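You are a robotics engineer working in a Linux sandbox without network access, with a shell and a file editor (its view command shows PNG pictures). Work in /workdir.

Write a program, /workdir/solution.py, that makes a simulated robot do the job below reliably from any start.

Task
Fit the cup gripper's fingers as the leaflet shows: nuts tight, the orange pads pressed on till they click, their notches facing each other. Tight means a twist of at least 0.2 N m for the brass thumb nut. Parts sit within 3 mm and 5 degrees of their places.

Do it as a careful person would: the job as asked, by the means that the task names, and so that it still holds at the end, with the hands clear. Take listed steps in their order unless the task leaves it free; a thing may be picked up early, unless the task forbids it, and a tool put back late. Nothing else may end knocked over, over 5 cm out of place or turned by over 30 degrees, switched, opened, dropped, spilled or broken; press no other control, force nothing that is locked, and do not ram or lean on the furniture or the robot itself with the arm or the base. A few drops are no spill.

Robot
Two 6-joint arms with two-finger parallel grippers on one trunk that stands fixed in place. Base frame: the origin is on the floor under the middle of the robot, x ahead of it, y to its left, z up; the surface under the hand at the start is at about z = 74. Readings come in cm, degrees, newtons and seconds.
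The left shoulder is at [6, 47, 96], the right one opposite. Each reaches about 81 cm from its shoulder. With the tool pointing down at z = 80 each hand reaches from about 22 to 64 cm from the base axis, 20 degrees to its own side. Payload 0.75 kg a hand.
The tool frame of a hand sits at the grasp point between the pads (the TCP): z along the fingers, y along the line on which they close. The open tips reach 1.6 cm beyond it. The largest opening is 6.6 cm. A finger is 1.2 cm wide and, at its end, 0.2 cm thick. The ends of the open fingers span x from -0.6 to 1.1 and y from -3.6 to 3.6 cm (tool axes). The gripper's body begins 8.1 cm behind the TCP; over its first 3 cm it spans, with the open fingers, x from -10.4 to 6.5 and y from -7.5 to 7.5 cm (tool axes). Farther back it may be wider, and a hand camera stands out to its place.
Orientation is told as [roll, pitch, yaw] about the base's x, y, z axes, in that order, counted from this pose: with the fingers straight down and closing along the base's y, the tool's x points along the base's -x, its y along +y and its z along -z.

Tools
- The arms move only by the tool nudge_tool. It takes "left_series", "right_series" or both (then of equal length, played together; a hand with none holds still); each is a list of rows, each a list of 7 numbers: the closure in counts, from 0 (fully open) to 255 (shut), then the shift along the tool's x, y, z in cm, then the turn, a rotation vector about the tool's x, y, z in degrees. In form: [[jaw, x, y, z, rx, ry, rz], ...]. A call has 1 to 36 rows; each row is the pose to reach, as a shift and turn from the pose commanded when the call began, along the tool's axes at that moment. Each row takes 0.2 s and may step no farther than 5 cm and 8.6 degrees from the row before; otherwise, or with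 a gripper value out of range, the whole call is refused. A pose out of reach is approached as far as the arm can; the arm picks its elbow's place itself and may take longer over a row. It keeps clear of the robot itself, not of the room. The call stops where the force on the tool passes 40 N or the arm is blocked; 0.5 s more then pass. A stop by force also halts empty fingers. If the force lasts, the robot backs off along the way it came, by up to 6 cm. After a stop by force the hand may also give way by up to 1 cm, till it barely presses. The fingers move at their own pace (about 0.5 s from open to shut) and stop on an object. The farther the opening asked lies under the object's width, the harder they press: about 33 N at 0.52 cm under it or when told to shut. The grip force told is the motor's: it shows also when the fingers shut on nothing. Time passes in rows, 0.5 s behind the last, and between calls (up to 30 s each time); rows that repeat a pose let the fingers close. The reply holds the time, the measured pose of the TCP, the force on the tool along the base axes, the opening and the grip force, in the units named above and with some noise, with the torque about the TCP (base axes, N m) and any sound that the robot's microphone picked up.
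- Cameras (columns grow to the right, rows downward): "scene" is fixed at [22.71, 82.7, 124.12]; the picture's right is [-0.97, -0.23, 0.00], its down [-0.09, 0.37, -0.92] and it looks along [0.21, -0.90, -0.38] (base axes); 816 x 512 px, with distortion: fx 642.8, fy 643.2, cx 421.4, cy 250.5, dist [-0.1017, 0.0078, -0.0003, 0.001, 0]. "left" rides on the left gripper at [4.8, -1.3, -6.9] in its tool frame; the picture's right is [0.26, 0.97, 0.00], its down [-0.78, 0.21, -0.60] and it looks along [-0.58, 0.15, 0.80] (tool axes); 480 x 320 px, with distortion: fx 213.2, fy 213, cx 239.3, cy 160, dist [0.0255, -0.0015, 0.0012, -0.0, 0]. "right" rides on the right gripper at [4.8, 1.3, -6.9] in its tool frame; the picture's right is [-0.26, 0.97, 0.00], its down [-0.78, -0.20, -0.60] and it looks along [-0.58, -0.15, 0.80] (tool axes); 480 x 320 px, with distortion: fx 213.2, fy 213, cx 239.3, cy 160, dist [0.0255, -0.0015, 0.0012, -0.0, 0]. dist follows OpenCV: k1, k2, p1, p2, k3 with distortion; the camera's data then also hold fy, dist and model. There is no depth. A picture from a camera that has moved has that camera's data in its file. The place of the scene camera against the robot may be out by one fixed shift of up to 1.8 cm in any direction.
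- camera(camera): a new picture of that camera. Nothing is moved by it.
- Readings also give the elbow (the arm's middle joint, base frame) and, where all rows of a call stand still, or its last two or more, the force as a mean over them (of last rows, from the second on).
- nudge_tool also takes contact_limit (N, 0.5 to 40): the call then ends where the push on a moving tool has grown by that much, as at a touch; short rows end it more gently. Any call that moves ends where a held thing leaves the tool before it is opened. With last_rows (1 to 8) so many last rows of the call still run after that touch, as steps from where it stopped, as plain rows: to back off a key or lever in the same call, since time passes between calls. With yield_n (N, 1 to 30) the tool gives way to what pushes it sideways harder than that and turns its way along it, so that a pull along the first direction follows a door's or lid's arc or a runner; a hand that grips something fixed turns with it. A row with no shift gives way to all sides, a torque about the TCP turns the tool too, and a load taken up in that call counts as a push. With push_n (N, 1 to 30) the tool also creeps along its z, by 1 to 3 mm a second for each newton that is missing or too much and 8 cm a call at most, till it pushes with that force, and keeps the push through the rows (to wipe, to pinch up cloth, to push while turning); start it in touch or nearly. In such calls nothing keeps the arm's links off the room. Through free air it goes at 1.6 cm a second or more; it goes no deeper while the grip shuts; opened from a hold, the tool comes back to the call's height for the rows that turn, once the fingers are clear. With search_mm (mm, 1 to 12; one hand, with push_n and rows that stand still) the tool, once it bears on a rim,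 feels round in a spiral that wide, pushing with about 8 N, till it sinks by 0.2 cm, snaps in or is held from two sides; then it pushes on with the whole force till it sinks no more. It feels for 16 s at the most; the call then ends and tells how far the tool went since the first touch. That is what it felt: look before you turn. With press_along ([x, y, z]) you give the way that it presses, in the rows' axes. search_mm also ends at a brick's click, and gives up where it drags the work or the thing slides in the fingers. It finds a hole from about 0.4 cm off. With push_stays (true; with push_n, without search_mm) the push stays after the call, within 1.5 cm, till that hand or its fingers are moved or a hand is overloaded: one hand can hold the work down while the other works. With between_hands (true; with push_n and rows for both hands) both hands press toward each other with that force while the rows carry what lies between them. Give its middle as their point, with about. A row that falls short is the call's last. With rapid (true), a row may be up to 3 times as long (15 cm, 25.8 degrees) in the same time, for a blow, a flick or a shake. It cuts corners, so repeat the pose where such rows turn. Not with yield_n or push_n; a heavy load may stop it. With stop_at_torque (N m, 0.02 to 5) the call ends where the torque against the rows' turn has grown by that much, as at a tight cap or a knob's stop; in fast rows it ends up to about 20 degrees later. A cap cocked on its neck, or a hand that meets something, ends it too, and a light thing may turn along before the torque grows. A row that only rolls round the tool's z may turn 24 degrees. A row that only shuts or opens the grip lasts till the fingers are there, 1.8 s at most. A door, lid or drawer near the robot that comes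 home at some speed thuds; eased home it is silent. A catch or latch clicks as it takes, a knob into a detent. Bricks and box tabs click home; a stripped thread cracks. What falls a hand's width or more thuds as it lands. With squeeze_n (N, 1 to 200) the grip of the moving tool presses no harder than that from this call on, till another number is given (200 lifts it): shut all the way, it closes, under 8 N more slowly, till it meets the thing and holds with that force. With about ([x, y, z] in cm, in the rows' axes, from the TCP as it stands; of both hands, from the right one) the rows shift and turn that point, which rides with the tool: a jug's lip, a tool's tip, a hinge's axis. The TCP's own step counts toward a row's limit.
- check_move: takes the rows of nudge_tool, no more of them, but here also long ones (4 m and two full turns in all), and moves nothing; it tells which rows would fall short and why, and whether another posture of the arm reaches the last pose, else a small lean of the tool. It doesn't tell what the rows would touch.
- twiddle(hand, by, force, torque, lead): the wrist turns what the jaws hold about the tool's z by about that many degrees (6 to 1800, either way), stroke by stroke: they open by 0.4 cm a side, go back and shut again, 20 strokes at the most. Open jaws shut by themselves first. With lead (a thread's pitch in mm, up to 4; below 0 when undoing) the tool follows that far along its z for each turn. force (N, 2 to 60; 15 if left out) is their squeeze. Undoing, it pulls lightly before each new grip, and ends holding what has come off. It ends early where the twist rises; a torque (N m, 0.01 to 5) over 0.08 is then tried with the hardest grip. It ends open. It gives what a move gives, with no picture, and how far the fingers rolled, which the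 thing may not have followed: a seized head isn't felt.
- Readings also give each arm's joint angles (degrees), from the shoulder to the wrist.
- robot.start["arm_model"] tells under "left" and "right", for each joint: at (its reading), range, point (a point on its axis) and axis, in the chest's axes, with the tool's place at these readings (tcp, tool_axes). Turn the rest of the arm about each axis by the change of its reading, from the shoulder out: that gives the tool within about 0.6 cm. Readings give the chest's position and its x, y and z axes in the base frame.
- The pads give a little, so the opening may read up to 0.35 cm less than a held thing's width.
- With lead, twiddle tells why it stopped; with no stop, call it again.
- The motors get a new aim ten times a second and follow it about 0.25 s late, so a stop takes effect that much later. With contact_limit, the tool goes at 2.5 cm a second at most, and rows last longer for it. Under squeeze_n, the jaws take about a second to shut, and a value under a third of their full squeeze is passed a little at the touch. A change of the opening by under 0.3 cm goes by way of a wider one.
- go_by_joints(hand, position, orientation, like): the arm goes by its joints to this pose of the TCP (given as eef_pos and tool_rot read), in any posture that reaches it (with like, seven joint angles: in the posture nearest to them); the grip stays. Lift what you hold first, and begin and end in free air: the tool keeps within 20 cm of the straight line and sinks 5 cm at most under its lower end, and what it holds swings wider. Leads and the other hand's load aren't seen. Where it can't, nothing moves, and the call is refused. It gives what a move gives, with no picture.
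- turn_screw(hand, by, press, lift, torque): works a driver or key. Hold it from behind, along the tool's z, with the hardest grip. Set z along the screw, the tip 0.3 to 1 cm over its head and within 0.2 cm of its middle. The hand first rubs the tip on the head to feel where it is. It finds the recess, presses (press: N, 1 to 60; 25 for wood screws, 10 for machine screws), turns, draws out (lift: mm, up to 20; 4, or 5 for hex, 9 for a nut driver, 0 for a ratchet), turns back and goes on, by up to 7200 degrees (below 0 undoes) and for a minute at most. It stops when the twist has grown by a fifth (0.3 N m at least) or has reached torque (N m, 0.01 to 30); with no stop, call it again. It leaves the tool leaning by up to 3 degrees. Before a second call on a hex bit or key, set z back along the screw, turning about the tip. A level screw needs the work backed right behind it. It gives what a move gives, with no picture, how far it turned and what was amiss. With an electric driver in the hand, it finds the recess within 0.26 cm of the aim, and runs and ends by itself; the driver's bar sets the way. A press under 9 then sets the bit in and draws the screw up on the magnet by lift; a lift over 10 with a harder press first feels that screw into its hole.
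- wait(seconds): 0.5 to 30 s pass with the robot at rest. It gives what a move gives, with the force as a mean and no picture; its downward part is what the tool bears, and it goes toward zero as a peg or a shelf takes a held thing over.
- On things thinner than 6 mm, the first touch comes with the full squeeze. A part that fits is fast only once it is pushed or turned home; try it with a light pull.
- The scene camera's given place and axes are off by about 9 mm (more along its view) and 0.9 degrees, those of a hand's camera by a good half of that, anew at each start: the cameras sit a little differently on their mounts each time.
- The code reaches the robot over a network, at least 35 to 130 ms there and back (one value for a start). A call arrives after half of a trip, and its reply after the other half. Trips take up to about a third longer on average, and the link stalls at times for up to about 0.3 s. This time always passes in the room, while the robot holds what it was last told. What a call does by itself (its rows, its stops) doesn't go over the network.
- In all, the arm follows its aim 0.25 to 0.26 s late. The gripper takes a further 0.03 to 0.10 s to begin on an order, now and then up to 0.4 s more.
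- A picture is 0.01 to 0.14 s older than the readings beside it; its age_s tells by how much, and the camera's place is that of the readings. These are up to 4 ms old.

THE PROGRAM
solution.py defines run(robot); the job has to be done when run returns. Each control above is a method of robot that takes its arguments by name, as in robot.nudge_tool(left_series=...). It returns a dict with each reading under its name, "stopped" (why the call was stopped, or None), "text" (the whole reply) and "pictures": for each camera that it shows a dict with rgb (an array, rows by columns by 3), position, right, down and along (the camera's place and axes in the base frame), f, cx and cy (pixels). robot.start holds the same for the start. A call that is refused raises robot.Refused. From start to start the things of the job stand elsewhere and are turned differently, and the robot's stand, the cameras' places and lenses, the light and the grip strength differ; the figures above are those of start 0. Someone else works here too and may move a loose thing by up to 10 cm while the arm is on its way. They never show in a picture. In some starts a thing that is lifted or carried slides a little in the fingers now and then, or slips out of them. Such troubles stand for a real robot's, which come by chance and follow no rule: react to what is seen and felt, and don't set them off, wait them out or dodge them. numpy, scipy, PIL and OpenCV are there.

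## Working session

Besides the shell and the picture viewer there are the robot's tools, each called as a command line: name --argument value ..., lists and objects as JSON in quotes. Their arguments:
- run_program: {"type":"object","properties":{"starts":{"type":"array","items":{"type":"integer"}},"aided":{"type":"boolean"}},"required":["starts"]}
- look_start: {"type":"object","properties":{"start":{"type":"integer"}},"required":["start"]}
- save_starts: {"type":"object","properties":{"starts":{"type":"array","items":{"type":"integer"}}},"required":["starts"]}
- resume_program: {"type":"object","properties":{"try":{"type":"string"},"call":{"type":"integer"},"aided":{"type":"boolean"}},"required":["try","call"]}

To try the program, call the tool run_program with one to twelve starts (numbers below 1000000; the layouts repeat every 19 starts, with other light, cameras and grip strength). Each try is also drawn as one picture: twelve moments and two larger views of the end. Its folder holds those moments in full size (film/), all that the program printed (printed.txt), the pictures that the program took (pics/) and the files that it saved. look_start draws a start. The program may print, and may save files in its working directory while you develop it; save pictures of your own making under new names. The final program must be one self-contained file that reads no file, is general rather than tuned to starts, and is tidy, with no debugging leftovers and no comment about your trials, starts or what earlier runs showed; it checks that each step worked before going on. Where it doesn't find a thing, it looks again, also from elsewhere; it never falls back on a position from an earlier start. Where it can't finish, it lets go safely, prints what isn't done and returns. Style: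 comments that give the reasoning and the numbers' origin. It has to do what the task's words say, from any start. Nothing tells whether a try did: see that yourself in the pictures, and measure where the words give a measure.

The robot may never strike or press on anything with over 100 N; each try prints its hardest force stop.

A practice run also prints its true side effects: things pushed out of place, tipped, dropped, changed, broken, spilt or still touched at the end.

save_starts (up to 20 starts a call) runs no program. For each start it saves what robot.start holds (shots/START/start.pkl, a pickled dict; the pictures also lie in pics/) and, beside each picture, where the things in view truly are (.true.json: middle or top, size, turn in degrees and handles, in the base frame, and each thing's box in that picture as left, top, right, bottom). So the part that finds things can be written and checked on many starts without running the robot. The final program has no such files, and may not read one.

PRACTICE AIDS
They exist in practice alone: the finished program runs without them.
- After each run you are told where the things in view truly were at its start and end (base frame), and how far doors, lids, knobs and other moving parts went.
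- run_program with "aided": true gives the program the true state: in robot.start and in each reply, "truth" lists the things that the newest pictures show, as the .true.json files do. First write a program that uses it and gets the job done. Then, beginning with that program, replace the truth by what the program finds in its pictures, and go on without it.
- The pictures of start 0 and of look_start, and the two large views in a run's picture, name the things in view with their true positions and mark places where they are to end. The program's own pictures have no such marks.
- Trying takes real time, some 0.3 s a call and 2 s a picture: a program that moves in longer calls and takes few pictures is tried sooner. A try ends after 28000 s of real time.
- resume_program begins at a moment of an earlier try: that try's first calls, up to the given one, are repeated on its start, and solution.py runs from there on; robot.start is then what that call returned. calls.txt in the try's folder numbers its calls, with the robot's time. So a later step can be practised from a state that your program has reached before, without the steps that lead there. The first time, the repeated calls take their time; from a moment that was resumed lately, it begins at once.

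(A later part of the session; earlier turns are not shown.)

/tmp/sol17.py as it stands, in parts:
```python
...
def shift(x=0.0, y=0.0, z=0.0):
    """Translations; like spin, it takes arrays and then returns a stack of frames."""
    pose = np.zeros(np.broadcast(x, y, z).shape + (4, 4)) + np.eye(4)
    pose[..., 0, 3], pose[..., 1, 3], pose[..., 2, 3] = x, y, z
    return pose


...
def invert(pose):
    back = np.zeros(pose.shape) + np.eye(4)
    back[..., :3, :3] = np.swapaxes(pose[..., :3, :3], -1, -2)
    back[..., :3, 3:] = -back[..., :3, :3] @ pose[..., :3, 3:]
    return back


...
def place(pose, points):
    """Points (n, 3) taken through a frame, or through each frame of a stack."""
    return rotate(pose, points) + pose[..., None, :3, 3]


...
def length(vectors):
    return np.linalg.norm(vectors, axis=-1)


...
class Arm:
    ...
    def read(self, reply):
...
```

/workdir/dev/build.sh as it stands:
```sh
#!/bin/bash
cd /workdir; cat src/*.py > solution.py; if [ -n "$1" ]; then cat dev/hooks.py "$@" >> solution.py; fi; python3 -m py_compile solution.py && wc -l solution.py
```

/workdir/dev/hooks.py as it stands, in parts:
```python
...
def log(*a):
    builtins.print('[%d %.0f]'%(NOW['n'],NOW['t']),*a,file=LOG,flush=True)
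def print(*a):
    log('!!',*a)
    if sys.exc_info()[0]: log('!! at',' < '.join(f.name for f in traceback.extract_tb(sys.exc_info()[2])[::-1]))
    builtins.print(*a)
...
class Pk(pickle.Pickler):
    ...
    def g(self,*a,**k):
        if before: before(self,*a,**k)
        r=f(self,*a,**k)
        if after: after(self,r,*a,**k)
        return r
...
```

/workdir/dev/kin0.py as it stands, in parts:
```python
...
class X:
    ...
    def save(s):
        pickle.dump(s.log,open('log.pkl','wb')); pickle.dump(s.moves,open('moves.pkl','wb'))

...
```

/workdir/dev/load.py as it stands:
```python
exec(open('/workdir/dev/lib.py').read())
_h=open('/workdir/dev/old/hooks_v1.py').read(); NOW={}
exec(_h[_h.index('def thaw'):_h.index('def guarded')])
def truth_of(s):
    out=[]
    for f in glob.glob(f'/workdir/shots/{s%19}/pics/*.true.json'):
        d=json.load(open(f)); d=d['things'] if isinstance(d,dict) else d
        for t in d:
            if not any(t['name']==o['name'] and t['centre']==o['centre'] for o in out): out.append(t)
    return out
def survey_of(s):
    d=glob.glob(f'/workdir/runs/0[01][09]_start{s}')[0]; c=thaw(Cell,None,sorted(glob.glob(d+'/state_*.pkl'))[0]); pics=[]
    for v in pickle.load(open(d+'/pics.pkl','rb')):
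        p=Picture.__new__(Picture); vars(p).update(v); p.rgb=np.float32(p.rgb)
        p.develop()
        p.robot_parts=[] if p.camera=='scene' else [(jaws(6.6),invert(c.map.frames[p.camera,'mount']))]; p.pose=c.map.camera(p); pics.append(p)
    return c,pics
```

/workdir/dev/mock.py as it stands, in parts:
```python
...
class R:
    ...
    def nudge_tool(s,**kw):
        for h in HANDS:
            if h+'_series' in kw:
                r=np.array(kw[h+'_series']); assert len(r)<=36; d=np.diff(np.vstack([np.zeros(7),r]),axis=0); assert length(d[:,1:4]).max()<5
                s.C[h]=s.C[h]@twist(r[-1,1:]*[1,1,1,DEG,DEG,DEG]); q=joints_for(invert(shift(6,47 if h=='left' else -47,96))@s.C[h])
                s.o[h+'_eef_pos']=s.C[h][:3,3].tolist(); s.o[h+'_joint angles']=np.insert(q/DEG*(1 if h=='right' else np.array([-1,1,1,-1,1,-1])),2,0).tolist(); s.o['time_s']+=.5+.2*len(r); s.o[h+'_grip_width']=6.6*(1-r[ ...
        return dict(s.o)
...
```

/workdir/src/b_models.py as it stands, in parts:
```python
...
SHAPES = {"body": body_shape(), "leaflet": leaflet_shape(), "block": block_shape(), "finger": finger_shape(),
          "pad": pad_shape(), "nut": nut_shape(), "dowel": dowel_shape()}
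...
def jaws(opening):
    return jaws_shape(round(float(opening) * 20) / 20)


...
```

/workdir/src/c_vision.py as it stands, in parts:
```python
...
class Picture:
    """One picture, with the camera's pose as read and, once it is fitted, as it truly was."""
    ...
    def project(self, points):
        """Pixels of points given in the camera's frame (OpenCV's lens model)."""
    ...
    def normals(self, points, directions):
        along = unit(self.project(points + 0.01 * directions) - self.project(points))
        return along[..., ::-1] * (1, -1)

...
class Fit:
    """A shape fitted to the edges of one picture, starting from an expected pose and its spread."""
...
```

```bash
cd /workdir; for s in 1 6 9 14 17; do echo "--- $s"; grep -E "= (tighten|scan 0.15|scan 0.4)" runs/019_start$s/log.txt | sed -E 's/nut  \[[^]]*\] \[[^]]*\]//' | cut -c1-110; done; grep -E "= (back|fwd)" runs/020_start3/log.txt | cut -d' ' -f4-14 | paste - - | cut -c1-150
```

```text
--- 1
[229 397] = tighten  TRUE [45.3, 2.0, 86.7] -133.0 0
[378 690] = scan 0.15 True 0 deg grip 0.1 33.3 [(86.0, -160.0)]
[411 727] = scan 0.4 False 38 deg grip 33.5 32.7 [(86.0, -168.0)]
[413 729] = tightened  TRUE [45.3, 2.0, 86.0] -168.0 0 0.07277115999421824
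[440 774] = tighten  TRUE [45.3, 24.0, 86.7] 169.0 0
[520 901] = scan 0.15 True 0 deg grip None 33.4 [(86.0, 149.0), (86.0, -168.0)]
[548 933] = scan 0.4 False 38 deg grip 32.4 32.8 [(86.0, 148.0), (86.0, -168.0)]
[550 936] = tightened  TRUE [45.3, 24.0, 86.0] 148.0 0 0.04046102495823334
--- 6
[177 292] = tighten  TRUE [55.3, -8.0, 86.7] 37.0 0
[314 570] = scan 0.15 True 8 deg grip 0.1 32.9 [(86.0, 18.0)]
[348 609] = scan 0.4 False 38 deg grip 33.0 33.1 [(86.0, 17.0)]
[350 612] = tightened  TRUE [55.3, -8.0, 86.0] 17.0 0 0.10108014022291911
[380 648] = tighten  TRUE [55.3, 14.0, 86.7] 15.0 0
[504 823] = scan 0.15 True 15 deg grip 0.0 33.2 [(86.0, -1.0), (86.0, 17.0)]
[540 862] = scan 0.4 False 38 deg grip 32.8 33.0 [(86.0, -6.0), (86.0, 17.0)]
[542 865] = tightened  TRUE [55.3, 14.0, 86.0] -6.0 0 0.2072244505477414
--- 9
[202 372] = tighten  TRUE [50.3, 9.0, 86.7] -41.0 0
[324 535] = scan 0.15 True 8 deg grip 0.0 32.8 [(86.0, -61.0)]
[359 569] = scan 0.4 False 38 deg grip 32.9 32.7 [(86.0, -62.0)]
[361 571] = tightened  TRUE [50.3, 9.0, 86.0] -62.0 0 0.16591875745665163
[391 608] = tighten  TRUE [50.3, -13.0, 86.7] 166.0 0
[470 728] = scan 0.15 True 15 deg grip 0.1 32.9 [(86.0, -62.0), (86.0, 137.0)]
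[500 759] = scan 0.4 True 30 deg grip None 32.9 [(86.0, -62.0), (86.0, 128.0)]
[502 760] = tightened  TRUE [50.3, -13.0, 86.0] 128.0 0 0.07704348983766351
--- 14
[178 303] = tighten  TRUE [55.3, 4.0, 86.7] -159.0 0
[332 631] = scan 0.15 True 0 deg grip 0.1 32.6 [(86.0, 172.0)]
[373 674] = scan 0.4 False 38 deg grip 32.7 32.9 [(86.0, 162.0)]
[375 677] = tightened  TRUE [55.3, 4.0, 86.0] 162.0 0 0.07786881003154633
[402 713] = tighten  TRUE [55.3, -18.0, 86.7] -16.0 0
[515 874] = scan 0.15 True 15 deg grip None 32.9 [(86.0, 162.0), (86.0, -25.0)]
[544 903] = scan 0.4 False 38 deg grip 33.2 33.0 [(86.0, 162.0), (86.0, -38.0)]
[546 905] = tightened  TRUE [55.3, -18.0, 86.0] -38.0 0 0.11037773752882174
--- 17
[244 430] = tighten  TRUE [45.3, 4.0, 86.7] -171.0 0
[357 582] = scan 0.15 True 8 deg grip 0.0 32.4 [(86.0, 152.0)]
[388 613] = scan 0.4 False 38 deg grip 33.1 32.6 [(86.0, 151.0)]
[390 615] = tightened  TRUE [45.3, 4.0, 86.0] 151.0 0 0.12695703161307392
[421 665] = tighten  TRUE [45.3, -18.0, 86.7] -94.0 0
[501 794] = scan 0.15 True 8 deg grip 0.0 32.8 [(86.0, 151.0), (86.0, -130.0)]
[530 824] = scan 0.4 False 38 deg grip 32.4 33.1 [(86.0, 151.0), (86.0, -131.0)]
[532 826] = tightened  TRUE [45.3, -18.0, 86.0] -131.0 0 0.10313400457648925
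back roll -100.4 Mz -0.16 w 2.53 [(86.0, 5.0)]	back roll -105.3 Mz -0.28 w 2.58 [(86.0, 5.0)]
back roll -110.1 Mz -0.24 w 2.58 [(86.0, 5.0)]	back roll -115.3 Mz -0.23 w 2.62 [(86.0, 6.0)]
back roll -120.4 Mz -0.14 w 2.56 [(86.0, 6.0)]	back roll -125.2 Mz -0.22 w 2.51 [(86.0, 6.0)]
back roll -130.4 Mz -0.26 w 2.52 [(86.0, 6.0)]	back roll -135.5 Mz -0.16 w 2.45 [(86.0, 7.0)]
back roll -140.4 Mz -0.18 w 2.36 [(86.0, 8.0)]	back roll -145.1 Mz -0.27 w 2.28 [(86.0, 8.0)]
back roll -150.4 Mz -0.16 w 2.19 [(86.0, 8.0)]	back roll -155.2 Mz -0.27 w 2.2 [(86.0, 12.0)]
fwd roll -154.7 Mz 0.18 w 2.26 [(86.0, 12.0)]	fwd roll -152.8 Mz 0.2 w 2.26 [(86.0, 10.0)]
fwd roll -150.5 Mz 0.22 w 2.26 [(86.0, 8.0)]	fwd roll -149.0 Mz 0.21 w 2.25 [(86.0, 7.0)]
fwd roll -146.6 Mz 0.28 w 2.18 [(86.0, 5.0)]	fwd roll -145.1 Mz 0.18 w 2.21 [(86.0, 4.0)]
fwd roll -143.0 Mz 0.3 w 2.19 [(86.0, 3.0)]	fwd roll -141.1 Mz 0.37 w 2.19 [(86.0, 1.0)]
fwd roll -139.0 Mz 0.41 w 2.19 [(86.0, -1.0)]	fwd roll -137.1 Mz 0.43 w 2.19 [(86.0, -2.0)]
fwd roll -134.4 Mz 0.11 w 2.1 [(86.0, -3.0)]	fwd roll -132.6 Mz 0.04 w 2.02 [(86.0, -3.0)]
fwd roll -130.4 Mz 0.12 w 1.96 [(86.0, -3.0)]	fwd roll -128.3 Mz 0.1 w 1.88 [(86.0, -3.0)]
fwd roll -126.4 Mz 0.11 w 1.81 [(86.0, -3.0)]	fwd roll -124.4 Mz 0.11 w 1.8 [(86.0, -3.0)]
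fwd roll -122.8 Mz 0.15 w 1.74 [(86.0, -3.0)]	fwd roll -120.0 Mz -0.1 w 1.59 [(86.0, -3.0)]
fwd roll -118.4 Mz -0.03 w 1.51 [(86.0, -3.0)]	fwd roll -116.1 Mz -0.03 w 1.41 [(86.0, -3.0)]
fwd roll -114.5 Mz 0.01 w 0.02 [(86.0, -3.0)]	fwd roll -112.7 Mz 0.07 w 0.02 [(86.0, -3.0)]
fwd roll -110.9 Mz 0.07 w 0.02 [(86.0, -3.0)]	fwd roll -108.7 Mz 0.06 w 0.02 [(86.0, -3.0)]
fwd roll -107.0 Mz 0.08 w 0.02 [(86.0, -3.0)]	fwd roll -105.0 Mz 0.06 w 0.02 [(86.0, -3.0)]
fwd roll -102.7 Mz 0.05 w 0.02 [(86.0, -3.0)]	fwd roll -100.8 Mz 0.09 w 0.02 [(86.0, -3.0)]
fwd roll -99.0 Mz 0.1 w 0.02 [(86.0, -3.0)]	fwd roll -96.9 Mz 0.06 w 0.02 [(86.0, -3.0)]
fwd roll -94.9 Mz 0.03 w 0.02 [(86.0, -3.0)]	fwd roll -92.9 Mz 0.04 w 0.02 [(86.0, -3.0)]
fwd roll -90.8 Mz 0.05 w 0.02 [(86.0, -3.0)]	fwd roll -88.9 Mz 0.06 w 0.02 [(86.0, -3.0)]
fwd roll -86.8 Mz 0.06 w 0.02 [(86.0, -3.0)]	fwd roll -84.7 Mz 0.06 w 0.02 [(86.0, -3.0)]
fwd roll -82.7 Mz 0.1 w 0.02 [(86.0, -3.0)]	fwd roll -80.8 Mz 0.04 w 0.02 [(86.0, -3.0)]
fwd roll -78.8 Mz 0.04 w 0.02 [(86.0, -3.0)]	fwd roll -76.9 Mz 0.06 w 0.02 [(86.0, -3.0)]
fwd roll -74.8 Mz 0.04 w 0.02 [(86.0, -3.0)]	fwd roll -73.0 Mz 0.05 w 0.02 [(86.0, -3.0)]
fwd roll -71.0 Mz 0.05 w 0.02 [(86.0, -3.0)]	fwd roll -69.1 Mz 0.02 w 0.02 [(86.0, -3.0)]
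fwd roll -67.0 Mz 0.05 w 0.02 [(86.0, -3.0)]	
```

```bash
cd /workdir; head -3 runs/020_start3/log.txt | cut -c1-200; sed -n '455,468p' runs/019_start3/calls.txt | cut -c1-150; cat > dev/x7.py <<'E'
def _run(robot):
    h='right'; A=[0.29,0,0]
    def mv(j,angs,**k):
        return robot.nudge_tool(**{h+'_series':[[j,0,0,0,0,0,a] for a in angs]},about=A,**k)
    def st(tag,o): log('=',tag,'roll %.1f'%o[h+'_joint angles'][-1],'Mz',o[h+'_moment'][2],'w',o[h+'_grip_width'],[(t['yaw']) for t in o.get('truth') or [] if 'nut' in t['name'] and t['centre'][1]<0])
    st('start',mv(100,[20,40,60,60]))
    for i in range(4):
        mv(255,[0,0]); st('fast',mv(255,[24,48])); mv(100,[0,0]); mv(100,[-24,-48+3])
    for i in range(4):
        mv(255,[0,0]); st('rapid',mv(255,[0,48],rapid=True)); mv(100,[0,0]); mv(100,[-24,-48+3])
    for tq in (.2,.3,.5):
        o=robot.twiddle(hand=h,by=90,force=30,torque=tq,lead=1.25); st('twiddle',o); log('= ',o['text'][-300:].replace('\n',' '))
E
dev/build.sh dev/x7.py
```

```text
[1 781]    nudge r 4 {'about': [0.29, 0, 0]} [50.25, -13.0, 87.74] F [2.1, 1.9, 0.2] M [-0.09, 0.04, 0.06] w 4.02
[2 782]    nudge r 2 {'about': [0.29, 0, 0]} [50.24, -13.01, 87.74] F [0.6, 0.2, -0.3] M [-0.02, -0.16, 0.13] w 2.57
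[3 783]    nudge r 3 {'about': [0.29, 0, 0]} [50.27, -13.05, 87.75] F [4.3, 4.2, 0.3] M [-0.01, 0.12, -0.16] w 2.53
455 768.2 s nudge_tool
456 769.0 s nudge_tool
457 770.3 s nudge_tool
458 771.6 s nudge_tool
459 771.8 s camera
460 773.1 s nudge_tool
461 775.3 s nudge_tool
462 776.2 s nudge_tool
463 777.8 s nudge_tool
464 779.1 s nudge_tool
465 779.2 s camera
466 781.2 s nudge_tool
467 781.4 s camera
468 787.8 s nudge_tool
1875 solution.py
```

resume_program --try "019_start3" --call 465 --aided true

```text
start 3: the program ran to its end; ended at 803 s after 19 calls; force stops 0; side effects: gp nut0 is still touched; picture: runs/021_start3/film.png
truly, at the start (base frame, cm): steel dowel middle [43.5, -15.0, 76.2], turned -140.0 degrees; gripper finger middle [45.8, -33.4, 78.0], turned -29.0 degrees; steel dowel middle [59.6, 26.3, 76.2], turned -134.0 degrees; gripper finger middle [35.6, -20.2, 78.0], turned 1.0 degrees; brass thumb nut middle [34.5, -11.7, 74.8], turned 47.0 degrees; finger pad middle [36.2, 4.7, 75.5], turned -119.0 degrees; brass thumb nut middle [27.6, -12.0, 74.8], turned -100.0 degrees; finger pad middle [39.0, 10.9, 75.5], turned 139.0 degrees; dowel block middle [46.8, 19.5, 75.1], turned -90.0 degrees
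truly, at the end (base frame, cm): steel dowel middle [50.3, -8.2, 84.6], turned -149.0 degrees; gripper finger middle [50.4, -9.7, 88.0], turned -90.0 degrees; steel dowel middle [50.3, 4.2, 84.6], turned -166.0 degrees; gripper finger middle [50.2, 5.8, 88.0], turned 90.0 degrees; brass thumb nut middle [50.3, -13.0, 86.0], turned 5.0 degrees; finger pad middle [36.2, 4.7, 75.5], turned -119.0 degrees; brass thumb nut middle [50.3, 9.0, 86.0], turned -107.0 degrees; finger pad middle [39.0, 10.9, 75.5], turned 139.0 degrees; leaflet middle [75.7, -11.8, 87.3], turned -96.0 degrees; dowel block middle [46.8, 19.5, 75.1], turned -90.0 degrees
 NOW['n']+=1; NOW['t']=o.get('time_s',NOW['t'])
    return self._answer()
           ~~~~~~~~~~~~^^
Refused: row 2 steps farther than a row can; nothing moved
```

```bash
cd /workdir; grep -E "\] = " runs/021_start3/log.txt | cut -c1-200; cat > dev/x7.py <<'E'
def _run(robot):
    h='right'; A=[0.29,0,0]
    def mv(j,angs,x=0,**k):
        return robot.nudge_tool(**{h+'_series':[[j,x,0,0,0,0,a] for a in angs]},about=A,**k)
    def st(tag,o): log('=',tag,'roll %.1f'%o[h+'_joint angles'][-1],'Mz',o[h+'_moment'][2],'w',o[h+'_grip_width'],[(t['yaw']) for t in o.get('truth') or [] if 'nut' in t['name'] and t['centre'][1]<0])
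    st('start',mv(100,[20,40,60,60]))
    for tq in (.2,.3,.5):
        o=robot.twiddle(hand=h,by=90,force=30,torque=tq,lead=1.25); st('twiddle',o); log('= ',[l for l in o['text'].split('\n') if not l.startswith(('left','right','chest','truth'))])
E
dev/build.sh dev/x7.py
```

```text
[1 781] = start roll -96.1 Mz 0.05 w 4.02 [5.0]
[3 783] = fast roll -48.9 Mz 0.09 w 2.6 [5.0]
[7 788] = fast roll -45.9 Mz 0.08 w 2.64 [5.0]
[11 793] = fast roll -42.9 Mz 0.12 w 2.58 [5.0]
[15 798] = fast roll -39.8 Mz 0.28 w 2.55 [5.0]
1871 solution.py
```

resume_program --try "019_start3" --call 465 --aided true

```text
start 3: the program ran to its end; ended at 826 s after 4 calls; force stops 0; side effects: none; picture: runs/022_start3/film.png
truly, at the start (base frame, cm): steel dowel middle [43.5, -15.0, 76.2], turned -140.0 degrees; gripper finger middle [45.8, -33.4, 78.0], turned -29.0 degrees; steel dowel middle [59.6, 26.3, 76.2], turned -134.0 degrees; gripper finger middle [35.6, -20.2, 78.0], turned 1.0 degrees; brass thumb nut middle [34.5, -11.7, 74.8], turned 47.0 degrees; finger pad middle [36.2, 4.7, 75.5], turned -119.0 degrees; brass thumb nut middle [27.6, -12.0, 74.8], turned -100.0 degrees; finger pad middle [39.0, 10.9, 75.5], turned 139.0 degrees; dowel block middle [46.8, 19.5, 75.1], turned -90.0 degrees
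truly, at the end (base frame, cm): steel dowel middle [50.3, -8.2, 84.6], turned -149.0 degrees; gripper finger middle [50.4, -9.7, 88.0], turned -90.0 degrees; steel dowel middle [50.3, 4.2, 84.6], turned -166.0 degrees; gripper finger middle [50.2, 5.8, 88.0], turned 90.0 degrees; brass thumb nut middle [50.3, -13.0, 86.0], turned -1.0 degrees; finger pad middle [36.2, 4.7, 75.5], turned -119.0 degrees; brass thumb nut middle [50.3, 9.0, 86.0], turned -107.0 degrees; finger pad middle [39.0, 10.9, 75.5], turned 139.0 degrees; leaflet middle [75.7, -11.8, 87.3], turned -96.0 degrees; dowel block middle [46.8, 19.5, 75.1], turned -90.0 degrees
```

```bash
cd /workdir; grep -E "\] = " runs/022_start3/log.txt | cut -c1-420
```

```text
[1 781] = start roll -96.1 Mz 0.05 w 4.02 [5.0]
[2 794] = twiddle roll -89.8 Mz -0.07 w 4.02 [5.0]
[2 794] =  ['time_s: 793.6', 'fingers rolled: 33.0', 'strokes: 2', 'stopped: the twist at the wrist rose to the torque asked for']
[3 809] = twiddle roll -4.3 Mz -0.03 w 4.12 [0.0]
[3 809] =  ['time_s: 808.9', 'fingers rolled: 52.0', 'strokes: 2', 'stopped: the twist at the wrist rose to the torque asked for']
[4 826] = twiddle roll 76.5 Mz -0.03 w 0.02 [-1.0]
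[4 826] =  ['time_s: 826.3', 'fingers rolled: 39.0', 'strokes: 1', 'stopped: the grip shut on nothing']
```

```bash
cd /workdir; cat > dev/t_turns.py <<'E'
import pickle,sys,re,glob,numpy as np
for d in sys.argv[1:]:
    rec=pickle.load(open(d+'/rec.pkl','rb')); out=[]; last=None
    for i,(n,kw,o) in enumerate(rec):
        if 'stop_at_torque' in kw:
            h='left' if 'left_series' in kw else 'right'
            # nut truth at next camera
            nx=next((r[2]['truth'] for r in rec[i:i+8] if r[0]=='camera' and r[2].get('truth')),[])
            p=np.array(o[h+'_eef_pos']); nuts=[t for t in nx if 'nut' in t['name'] and np.linalg.norm(np.array(t['centre'])-p)<6]
            if last is None or i-last>20: out.append('\n  ')
            last=i
            out.append('%s%s'%(nuts[0]['yaw'].__int__() if nuts else '?',('*%g'%(kw['stop_at_torque']*100) if o['stopped'] else '')))
    print(d,' '.join(out))
E
python3 dev/t_turns.py runs/019_start{1,3,5,6,9,14,17}
```

```text
runs/019_start1 
   128 30 -69 -167 96 -4 -104 162 65 -35 -133 131 34 -64 -163 101 5 -95 167 72 -25 -123 -160*15 -160*15 -162*20 -168*25 -168 -168*35 -168 
   -129 -129 -67 -67 -6 -6 54 54 115 115 175 175 -125 -125 149*15 149*15 149*20 149*25 149*30 148 148
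runs/019_start3 
   125 -15 -157 55 -89 129 -9 -155 60 -84 136 -7 -154 58 -84 -100*15 -105 -105*20 -106 -106 -106 -107 
   83 83 149 149 -150 -150 -89 -89 -29 -29 31 31 91 91 7*15 6 6*20 5 5 5 5
runs/019_start5 
   -148 145 78 9 -59 -125 167 98 29 -38 -107 -176 117 49 -19 -88 -154 139 69 2 -65 -134 155 88 22 -47 -117 177 109 40 -29 -90*15 -97*15 -97*20 -97*25 -98*30 -98*35 -98*40 
   -163 -163 -103 -103 -43 -43 17 17 77 77 137 137 -163 -163 118*15 118*15 118*20 117*25 117*30 117 117
runs/019_start6 
   -77 178 62 -54 -167 80 -32 -147 98 -16 -129 119 4 -110 137 28 -88 157 42 19*15 18*15 17*20 17*25 17 17 17 
   -105 135 16 -105 136 16 -104 136 16 -104 136 16 -104 136 15 -104 136 16 0*15 -1*15 -1*20 -5 -5*30 -5 -6
runs/019_start9 
   -161 77 -45 -166 72 -50 -171 69 -51 -172 68 -52 -172 68 -52 -172 67 -52*15 -61*15 -61*20 -61*25 -61*30 -62*35 -62 
   -133 -133 -72 -72 -11 -11 50 50 112 112 176 176 -122 -122 137*15 137*15 135*20 131*25 128*30 128 128*40
runs/019_start14 
   104 10 -89 171 74 -20 -118 140 44 -53 -151 110 13 -86 174 76 -19 -116 144 46 -48 -147 176*15 172*15 170*20 166*25 165 162*35 162 
   -150 71 -63 160 24 -111 114 -20 -157 69 -66 159 22 -112 114 -21 -19*15 -25*15 -29*20 -33*25 -36*30 -37 -38
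runs/019_start17 
   53 -82 142 7 -128 96 -37 -173 53 -83 142 7 -128 97 -37 -172 158*15 152*15 152*20 152 152*30 152*35 151 
   -33 -33 29 29 90 90 150 150 -149 -149 -89 -89 -29 -29 -118*15 -130*15 -130*20 -131*25 -131*30 -131*35 -131
```

```bash
cd /workdir; awk '/^\[103 /,/^\[114 /' runs/019_start1/log.txt | cut -c1-190 | grep -v nudge; grep -h "= inserted" runs/019_start*/log.txt | sed -E 's/.*inserted ([a-z]+) .* \[([^]]*)\]$/\1 \2/' | sort | awk '{a[$1]=a[$1]" "$2"/"$3"/"$4} END{for(k in a) print k,a[k]}'; grep -h "slid to" runs/019_start*/log.txt | sed -E 's/.*\[([^]]*)\]$/\1/' | awk '{printf "%s/%s ",$1,$2}'
```

```text
[103 186]   pic l bo:157/1.00/0.2/1.5 FI:188/0.74/0.8/0.1 FI:188/0.74/8.9/0.1
[103 186]     held finger left [46.38  5.3  91.73] [  0.3   0.1 -90. ] TRUE [45.3, 5.2, 91.7] -90.0 0 in hand [-3.63 -0.    2.78] [-0.13  0.01 -0.99]
[103 186]     slide from [0.07 3.78 0.35]
[108 194]     slid to [0.04 0.15 0.23]
[109 194]   pic l bo:181/0.80/0.6/1.1 FI:187/0.72/0.8/0.4 FI:187/0.73/8.9/0.4
[109 194]     held finger left [46.36  5.3  88.11] [  0.4   0.1 -90.3] TRUE [45.3, 5.2, 88.0] -90.0 0 in hand [-3.64  0.    2.79] [-0.13  0.01 -0.99]
[113 198]   pic l bo:213/0.95/0.5/0.7 FI:192/0.58/2.6/1.5 FI:197/0.78/7.3/2.1
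[113 198] !! Trying again, since the finger doesn't sit right
[113 198] !! at insert < g < advance < g < work
[113 198] == advance finger cpu 92
[113 198] = pick right finger  [55.72 -3.54 78.02] [-0.1  0.   2.4] TRUE [54.6, -3.7, 78.0] 2.0 0 cost 5.0 pinch [-4.17  0.    5.3 ] 1.4 lean 15 skew 0 station [32.98 -6.31 74.  ]
finger  0.09/-0.01/1.01 0.01/0.03/0.12 0.02/0.04/1.2 0.02/0.13/0.45 0.05/0.08/0.26 0.06/0.13/0.27 0.06/0.13/0.55 0.08/0.05/0.59 0.09/0.04/0.24 0.09/0.08/0.3 0.1/0.1/0.44 0.11/0.05/0.71 0.12/0.08/0.72 0.12/0.1/0.72 0.12/0.17/0.68 0.21/0.25/0.84
pad  0.02/0.08/0.95 0.02/0.24/1.13 0.03/0./0.43 0.03/0.08/1. 0.04/0.05/0.86 0.04/0.08/0.47 0.05/0.05/0.26 0.05/0.23/1.03 0.05/0.29/0.6 0.06/0./0.76 0.06/0.09/0.42 0.06/0.2/0.74 0.07/0.2/0.77 0.09/0.06/0.31 0.09/0.25/0.62
nut  0./0.91/0.25 0.01/0.8/0.09 0.01/0.82/0.03 0.01/0.83/0.29 0.01/0.84/0.18 0.01/0.84/0.29 0.01/0.88/0.07 0.01/0.94/0.53 0.02/0.82/0.5 0.02/0.85/0.21 0.02/0.86/0.16 0.02/0.87/0.06 0.03/0.83/0.31 0.03/0.85/0.19 0.03/0.86/0.11 0.04/0.88/0.11
dowel  0.01/-0./0.79 0.03/-0.02/0.22 0.04/-0.02/0.1 0.01/0.01/0.17 0.02/0./0.48 0.02/0.02/0.11 0.02/0.02/0.43 0.02/0.04/0.21 0.03/0.02/0.13 0.03/0.03/0.36 0.04/0.03/0.13 0.04/0.04/0.3 0.05/0.04/0.24 0.07/0.09/0.46 0.07/0.12/0.27 0.1/0.04/0.42
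0.11/0.05 0.08/0.04 0.04/0.15 0.26/0.14 0.05/0.21 0.04/0.86 0.06/1.01 0.09/0.07 0.1/-0.01 0.07/0.12 0.09/0.11 0.11/0.08 0.07/0.1 0.07/0.1 0.09/0.11 0.1/0.1 0.04/0.08 0.07/-0.03 0.08/0.07 0.11/0.07 0.14/0.03 0.04/0.04 0.06/0.84 0.06/0.86 0.13/0.13 0.2/0.21 0.17/0.24 0.19/0.15 0.12/0.09 0.15/0.02 0.06/0.1 0.04/0.05 0.1/0.16 0.21/0.91 0.02/1.04 0.03/0.09 0.04/0.23 0.03/0.03 0.09/0.2 0.08/0.04 0.09/0.13 0.1/0.84 0.1/0.69 0.02/0.18 0.09/0.17 0.11/0.23 0.1/0.13 0.05/0.04 0.06/0.01 0.01/0.1 0.16/-0.01 0.13/0.77 0.07/0.99 0.12/0.14 0.11/0.11 0.05/0.07 0.03/0.23 0.07/0.02 0.03/0.07 0.08/0.84 0.06/1.09 0.06/0.15 0.07/0.13 0.06/0.19 0.15/0.01 0.1/-0.01 0.1/0.19 0.1/0.21 0.08/0.87 0.13/0.88 0.03/0.07 0.11/-0.02 0.19/0. 0.11/-0. 0.19/0.11 0.03/0.01 0.12/1.01 0.08/0.83 0.07/0.03 0.11/0.17 
```

```bash
cd /workdir; cat dev/t_dow2.py; awk '/^\[33 /,/^\[86 /' runs/019_start17/log.txt | grep -E "pic|!! T|= " | cut -c1-150
```

```text
exec(open('/workdir/dev/load.py').read())
from PIL import Image
def pic(f):
    d=json.load(open(f[:-4]+'.json')); d['rgb']=np.array(Image.open(f).convert('RGB')); return d
def variant(rims,ends,r=.59,e=.49,c=.1):
    s=Shape().barrel(0,0,c,4.4-c,r)
    for i,(end,rim) in enumerate(((0,c),(4.4,4.4-c))):
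        s.solid(circle(0,0,end,e,12),circle(0,0,rim,r,12))
        if ends[i]: s.ring(0,0,end,e)
        if rims[i]: s.ring(0,0,rim,r)
    return s
V={'C47':variant((1,0),(1,1),e=.47,c=.12),'C45':variant((1,0),(1,1),e=.45,c=.14),'C46':variant((1,0),(1,1),e=.46,c=.12),'C47b':variant((1,0),(1,1),e=.47,c=.15),'C47r':variant((1,0),(1,1),e=.47,c=.12,r=.6),'C47s':variant((1,0),(1,1),e=.47,c=.12,r=.58),'B47':variant((1,1),(1,1),e=.47,c=.12),'B46':variant((1,1),(1,1),e=.46,c=.14)}
D=[d for f in sorted(glob.glob('/workdir/runs/*/fits.pkl')) for d in pickle.load(open(f,'rb')) if d['kind']=='dowel']
print(' '*14,list(V)); M=[]
for d in D:
    p=Picture('left',pic(d['file'])); bl=[(jaws(d['opening']),invert(d['mount']))]+[(SHAPES[k],P) for k,P in d['others']]; row=[]
    for k,s in V.items():
        SHAPES['dowel']=s; row.append(Fit(p,s,d['expected'],d['spread']+np.diag([.003]*3+[0]*3),bl).match)
    M.append(row)
print(np.mean(M,0))
[34 85]   pic l bo:225/0.84/0.7/0.7 DO:36/0.25/5.2/0.4 DO:36/0.25/8.9/0.3 DO:36/0.25/10.1/0.2
[36 87]   pic l bo:61/0.67/0.6/0.6 DO:34/0.39/4.0/0.4 DO:34/0.39/6.9/0.3 DO:34/0.39/7.8/0.2
[38 89]   pic l bo:218/0.78/0.6/0.4 DO:30/0.42/3.5/0.4 DO:30/0.42/6.1/0.3 DO:30/0.42/6.9/0.2
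[38 89] = confirm True dowel  [43.93 28.25 76.2 ] [0. 0. 0.] TRUE [44.4, 28.2, 76.2] 72.0 0
[42 93]   pic l DO:51/0.23/1.2/0.6 DO:51/0.21/8.9/0.1 DO:51/0.21/10.7/0.1
[46 98]   pic l bo:247/0.83/0.6/0.2 DO:30/0.24/0.7/0.1 DO:30/0.37/6.2/0.2 DO:30/0.33/7.4/0.2
[48 100]   pic l bo:185/0.79/0.5/0.6 DO:25/0.45/0.6/0.2 DO:25/0.53/4.6/0.2
[48 100] = confirm True dowel  [43.93 28.26 76.2 ] [0.1 0.1 0. ] TRUE [44.4, 28.2, 76.2] 72.0 0
[48 100] !! Trying again, since something may have been moved
[48 100] !! at watch < pick < g < advance < g < work
[48 100] == advance dowel cpu 76
[48 100] = pick left dowel  [43.93 28.26 76.2 ] [0.1 0.1 0. ] TRUE [44.4, 28.2, 76.2] 72.0 0 cost 0.7 pinch [0.  0.  3.6] 1.2 lean 15 skew 0 station N
[50 118]   pic l bo:168/0.75/0.6/1.2 DO:36/0.30/1.6/0.6 DO:36/0.35/7.4/0.2 DO:36/0.35/8.8/0.1
[52 120]   pic l DO:31/0.26/1.7/0.7 DO:31/0.28/7.5/0.2 DO:31/0.28/9.0/0.2
[54 122]   pic l bo:231/0.86/0.5/0.5 DO:29/0.46/1.4/0.4 DO:29/0.52/6.4/0.2
[54 122] = confirm True dowel  [43.92 28.22 76.2 ] [0.2 0.2 0. ] TRUE [44.4, 28.2, 76.2] 72.0 0
[58 127]   pic l DO:50/0.18/1.1/0.4 DO:50/0.21/9.0/0.1 DO:50/0.21/10.8/0.1
[62 132]   pic l bo:125/0.76/0.6/0.4 DO:34/0.33/0.6/0.2 DO:34/0.36/5.8/0.1 DO:34/0.32/7.0/0.1
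[64 134]   pic l bo:237/0.82/0.4/0.4 DO:31/0.24/0.6/0.2 DO:31/0.17/5.9/0.5 DO:31/0.17/7.1/0.4
[66 136]   pic l bo:60/0.77/0.5/0.5 DO:36/0.31/0.8/0.1 DO:36/0.33/7.5/0.3 DO:36/0.33/8.9/0.3
[66 136] = confirm False dowel  [43.94 28.22 76.2 ] [0.2 0.2 0. ] TRUE [44.4, 28.2, 76.2] 72.0 0
[66 136] !! Trying again, since something may have been moved
[66 136] !! at watch < pick < g < advance < g < work
[66 136] == advance dowel cpu 99
[66 136] = find dowel
[68 139]   pic l bo:112/0.70/0.7/0.8
[70 142]   pic l bo:35/0.90/0.9/1.1 do:22/0.33/0.4/0.2
[72 144]   pic l bo:275/0.78/0.5/1.0
[74 147]   pic l 
[76 153]   pic l 
[76 153] = confirm True dowel  [43.83 28.32 76.2 ] [-0. -0.  0.] TRUE [44.4, 28.2, 76.2] 72.0 0
[76 153] = found dowel  [38.12  6.6  76.15] [-0.  -0.1  0. ] TRUE [38.7, 6.1, 76.2] 154.0 0
[76 153] = found dowel  [43.83 28.32 76.2 ] [-0. -0.  0.] TRUE [44.4, 28.2, 76.2] 72.0 0
[76 153] = pick left dowel  [43.83 28.32 76.2 ] [-0. -0.  0.] TRUE [44.4, 28.2, 76.2] 72.0 0 cost 0.7 pinch [0.  0.  3.6] 1.2 lean 15 skew 0 station N
[78 176]   pic l bo:237/0.80/0.6/0.3 fi:10/0.52/0.3/0.1 DO:37/0.47/1.7/0.7 DO:37/0.47/7.4/0.3
[81 179]   pic l bo:11/0.73/0.4/0.5 DO:51/0.25/0.8/0.2 DO:51/0.25/8.9/0.1 DO:51/0.23/10.7/0.1
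[85 184]   pic l bo:117/0.77/0.6/0.2 DO:39/0.46/0.6/0.1 DO:39/0.46/6.4/0.1
[85 184] = confirm True dowel  [43.88 28.27 76.22] [0.1 0.  0. ] TRUE [44.4, 28.2, 76.2] 72.0 0
[85 184] !! Trying again, since something may have been moved
[85 184] !! at watch < pick < g < advance < g < work
[85 184] == advance dowel cpu 125
[85 184] = pick left dowel  [43.88 28.27 76.22] [0.1 0.  0. ] TRUE [44.4, 28.2, 76.2] 72.0 0 cost 1.1 pinch [0.  0.  3.6] 1.2 lean 23 skew 0 station N
```

```bash
cd /workdir; cat > dev/t_dump.py <<'E'
# montage of target crops from a dump: python3 dev/t_dump.py run n1 n2 ...
exec(open('/workdir/dev/load.py').read())
from PIL import Image, ImageDraw
def setup(d):
    p=Picture('left',d['rgb']); bl=[(jaws(d['opening']),invert(d['mount']))]+[(SHAPES[k],P) for k,P in d['others']]
    return p,bl
def crop(d,f,p,r=40,s=4,dots=True):
    c=p.project(place(d['expected'],[SHAPES[d['kind']].middle]))[0]; x,y=(c-r).astype(int)
    im=Image.fromarray(np.array(d['rgb']['rgb'],np.uint8)).crop((x,y,x+2*r,y+2*r)).resize((2*r*s,2*r*s),Image.BICUBIC); dr=ImageDraw.Draw(im)
    if dots and f.match:
        for u,h in zip(f.pixels,f.hits): a,b=(u-(x,y)+.5)*s; dr.ellipse((a-1,b-1,a+1,b+1),fill='lime' if h else 'red')
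    dr.text((2,2),'%d %.2f'%(d['n'],f.match),fill='yellow'); return im
def sheet(ims,cols,out='/tmp/m.png'):
    w,h=ims[0].size; W=Image.new('RGB',(w*cols,h*-(-len(ims)//cols)))
    for k,i in enumerate(ims): W.paste(i,(k%cols*w,k//cols*h))
    W.save(out)
if __name__=='__main__':
    D={d['n']:d for d in pickle.load(open('/workdir/runs/%s/dump.pkl'%sys.argv[1],'rb'))}; a,b=[],[]
    for n in map(int,sys.argv[2:]):
        d=D[n]; p,bl=setup(d); f=Fit(p,SHAPES[d['kind']],d['expected'],d['spread'],bl); a.append(crop(d,f,p,32,dots=False)); b.append(crop(d,f,p,32))
    sheet(a+b,len(a))
E
python3 dev/t_dump.py 019_start17 34 42 46 58 64 81
```

```text
(no output)
```

View /tmp/m.png

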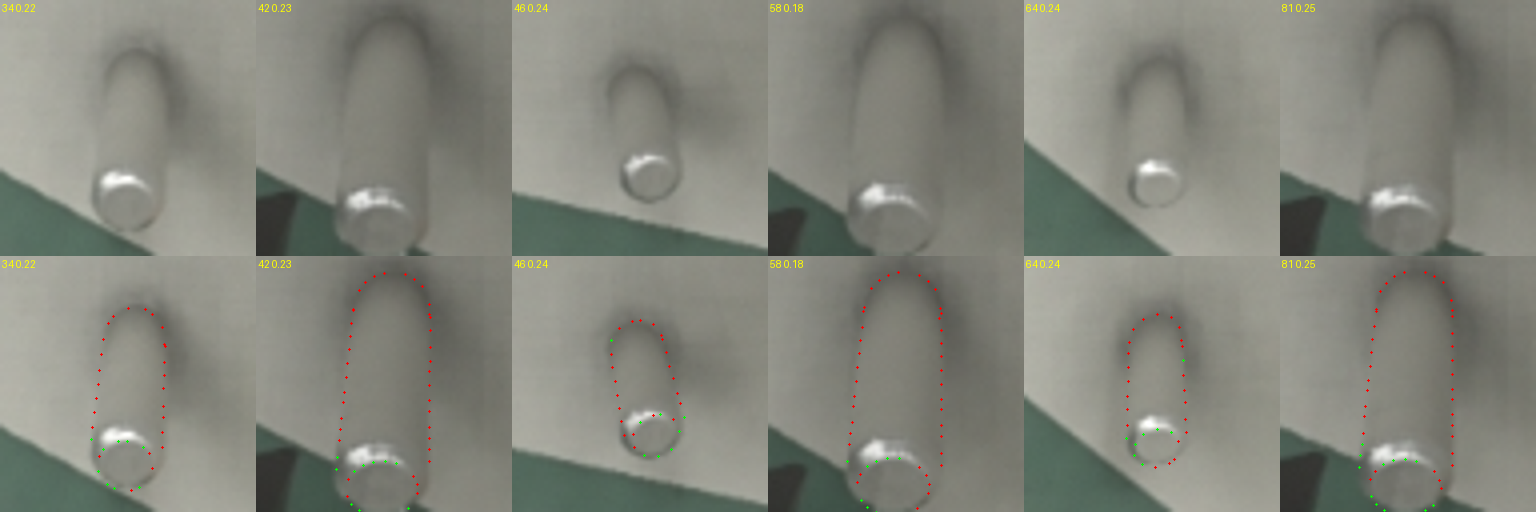

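```bash
cd /workdir; cat > dev/t_dow3.py <<'E'
exec(open('/workdir/dev/t_dump.py').read().split("if __name__")[0])
P=dict(thr=3.0,mode=0)
def nearest_edges(self, pixels, normals, reach, shiny):
    steps = np.arange(-reach - 1, reach + 1.01, 0.5)
    line = pixels[:, None] + steps[:, None] * normals[:, None]
    ks=P.get('ks',(-1,0,1))
    profile = sum(cv2.remap(self.image, np.float32(line + k * normals[:, None, ::-1] * (1, -1)), None,
                            cv2.INTER_LINEAR, borderMode=cv2.BORDER_REPLICATE) for k in ks) / len(ks)
    diff=profile[:, 2:] - profile[:, :-2]
    slope = length(diff*(P.get('b',.35),1,1)) / np.sqrt(3)
    before, here, after, steps = slope[:, :-2], slope[:, 1:-1], slope[:, 2:], steps[2:-2]
    if P['mode']==0: strong=here>P['thr']
    elif P['mode']==1: strong=length(diff[:,1:-1])/np.sqrt(3)>P['thr']
    else: strong=length(diff[:,1:-1]/self.grain)>P['thr']
    peak = (here >= before) & (here > after) & strong
    best = np.arange(len(here)), (peak * np.sqrt(here) * np.exp(-0.5 * (steps / (0.6 * reach)) ** 2)).argmax(1)
    fine = 0.25 * (before - after)[best] / np.minimum((before - 2 * here + after)[best], -1e-6)
    return np.where(peak[best], steps[best[1]] + fine, np.nan), here[best]
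Picture.nearest_edges=nearest_edges
V=[dict(mode=0,thr=3),dict(mode=0,thr=2),dict(mode=0,thr=1.3),dict(mode=1,thr=3),dict(mode=1,thr=2),dict(mode=2,thr=8),dict(mode=2,thr=5),dict(mode=2,thr=3.5),dict(mode=2,thr=5,b=.6),dict(mode=2,thr=3.5,ks=(-2,-1,0,1,2))]
R=[]; rnd=np.random.default_rng(0)
for run in sorted(glob.glob('/workdir/runs/019_*')):
    D=[d for d in pickle.load(open(run+'/dump.pkl','rb')) if d['kind']=='dowel']; g=[]
    for d in D:
        p,bl=setup(d); p.grain=1.48*np.median(abs(np.diff(cv2.blur(p.image,(1,3)),axis=1))[p.rgb.max(2)[:,1:]>60],axis=0); g.append(p.grain)
        a=rnd.uniform(0,7); null=invert(d['camera'])@shift(2.2*np.cos(a),2.2*np.sin(a))@d['camera']@d['expected']; row=[]
        for v in V:
            P.clear(); P.update(v); fs=[Fit(p,SHAPES['dowel'],e,d['spread'],bl) for e in (d['expected'],null)]
            row.append([f.match if f.count>20 else np.nan for f in fs])
        R.append((bool(d['held']),row))
    print(run[-8:],len(D),np.mean(g,0))
for held in (0,1):
    M=np.array([r for h,r in R if h==held]); print('held',held,len(M))
    for i,v in enumerate(V): print(v,'true',np.nanpercentile(M[:,i,0],[2,10,50]),'null',np.nanpercentile(M[:,i,1],[50,90,98]))
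E
time OMP_NUM_THREADS=1 python3 dev/t_dow3.py
```

```text
9_start1 20 [1.13 0.76 0.25]
_start13 20 [1.24 0.84 0.26]
_start14 19 [1.22 0.7  0.26]
_start17 38 [1.05 0.69 0.25]
9_start3 21 [1.23 0.66 0.26]
9_start5 25 [1.21 0.74 0.27]
9_start6 19 [1.31 0.65 0.26]
9_start9 20 [1.31 0.75 0.26]
held 0 83
{'mode': 0, 'thr': 3} true [0.22 0.3  0.52] null [0.03 0.25 0.75]
{'mode': 0, 'thr': 2} true [0.35 0.49 0.74] null [0.05 0.26 0.85]
{'mode': 0, 'thr': 1.3} true [0.48 0.62 0.8 ] null [0.1  0.33 0.86]
{'mode': 1, 'thr': 3} true [0.44 0.58 0.77] null [0.09 0.31 0.83]
{'mode': 1, 'thr': 2} true [0.52 0.66 0.83] null [0.11 0.33 0.85]
{'mode': 2, 'thr': 8} true [0.37 0.46 0.7 ] null [0.06 0.23 0.78]
{'mode': 2, 'thr': 5} true [0.48 0.61 0.81] null [0.09 0.32 0.85]
{'mode': 2, 'thr': 3.5} true [0.54 0.66 0.83] null [0.13 0.36 0.86]
{'mode': 2, 'thr': 5, 'b': 0.6} true [0.51 0.64 0.81] null [0.1  0.32 0.89]
{'mode': 2, 'thr': 3.5, 'ks': (-2, -1, 0, 1, 2)} true [0.55 0.66 0.83] null [0.11 0.41 0.87]
held 1 99
{'mode': 0, 'thr': 3} true [0.47 0.55 0.73] null [0.06 0.17 0.27]
{'mode': 0, 'thr': 2} true [0.6  0.65 0.85] null [0.09 0.21 0.3 ]
{'mode': 0, 'thr': 1.3} true [0.69 0.77 0.91] null [0.13 0.3  0.38]
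{'mode': 1, 'thr': 3} true [0.62 0.72 0.88] null [0.12 0.27 0.3 ]
{'mode': 1, 'thr': 2} true [0.7  0.79 0.9 ] null [0.17 0.3  0.41]
{'mode': 2, 'thr': 8} true [0.53 0.61 0.81] null [0.08 0.18 0.28]
{'mode': 2, 'thr': 5} true [0.66 0.73 0.89] null [0.11 0.27 0.35]
{'mode': 2, 'thr': 3.5} true [0.71 0.8  0.91] null [0.16 0.3  0.42]
{'mode': 2, 'thr': 5, 'b': 0.6} true [0.69 0.73 0.88] null [0.11 0.27 0.42]
{'mode': 2, 'thr': 3.5, 'ks': (-2, -1, 0, 1, 2)} true [0.71 0.8  0.91] null [0.15 0.28 0.42]
real	0m55.924s
user	0m54.606s
sys	0m1.127s
```

```bash
cd /workdir; sed -e "s/^V=.*/V=[dict(mode=1,thr=3,b=1),dict(mode=1,thr=2,b=1),dict(mode=1,thr=2,b=.6)]/" -e "s/if d\['kind'\]=='dowel'\]/if d['kind']==sys.argv[1]][::2]/" -e "s/SHAPES\['dowel'\]/SHAPES[sys.argv[1]]/" -e "s/^    print(run.*//" dev/t_dow3.py > /tmp/t4.py; for k in finger nut pad; do echo $k; OMP_NUM_THREADS=1 python3 /tmp/t4.py $k; done
```

```text
finger
held 0 43
{'mode': 1, 'thr': 3, 'b': 1} true [0.59 0.77 0.83] null [0.13 0.28 0.54]
{'mode': 1, 'thr': 2, 'b': 1} true [0.64 0.78 0.85] null [0.18 0.31 0.58]
{'mode': 1, 'thr': 2, 'b': 0.6} true [0.56 0.78 0.86] null [0.17 0.35 0.59]
held 1 56
{'mode': 1, 'thr': 3, 'b': 1} true [0.67 0.73 0.83] null [0.18 0.25 0.29]
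{'mode': 1, 'thr': 2, 'b': 1} true [0.67 0.76 0.85] null [0.2  0.31 0.34]
{'mode': 1, 'thr': 2, 'b': 0.6} true [0.65 0.76 0.85] null [0.21 0.31 0.34]
nut
held 0 41
{'mode': 1, 'thr': 3, 'b': 1} true [0.7  0.75 0.89] null [0.06 0.15 0.25]
{'mode': 1, 'thr': 2, 'b': 1} true [0.7  0.75 0.89] null [0.1  0.22 0.31]
{'mode': 1, 'thr': 2, 'b': 0.6} true [0.58 0.75 0.87] null [0.09 0.21 0.3 ]
held 1 47
{'mode': 1, 'thr': 3, 'b': 1} true [0.73 0.77 0.86] null [0.12 0.25 0.29]
{'mode': 1, 'thr': 2, 'b': 1} true [0.74 0.78 0.87] null [0.17 0.3  0.4 ]
{'mode': 1, 'thr': 2, 'b': 0.6} true [0.71 0.74 0.84] null [0.18 0.28 0.33]
pad
held 0 76
{'mode': 1, 'thr': 3, 'b': 1} true [0.27 0.65 0.88] null [0.09 0.3  0.36]
{'mode': 1, 'thr': 2, 'b': 1} true [0.27 0.66 0.89] null [0.12 0.3  0.39]
{'mode': 1, 'thr': 2, 'b': 0.6} true [0.18 0.56 0.85] null [0.13 0.33 0.36]
held 1 94
{'mode': 1, 'thr': 3, 'b': 1} true [0.66 0.72 0.88] null [0.11 0.19 0.32]
{'mode': 1, 'thr': 2, 'b': 1} true [0.68 0.76 0.88] null [0.13 0.22 0.31]
{'mode': 1, 'thr': 2, 'b': 0.6} true [0.68 0.74 0.86] null [0.13 0.23 0.32]
```

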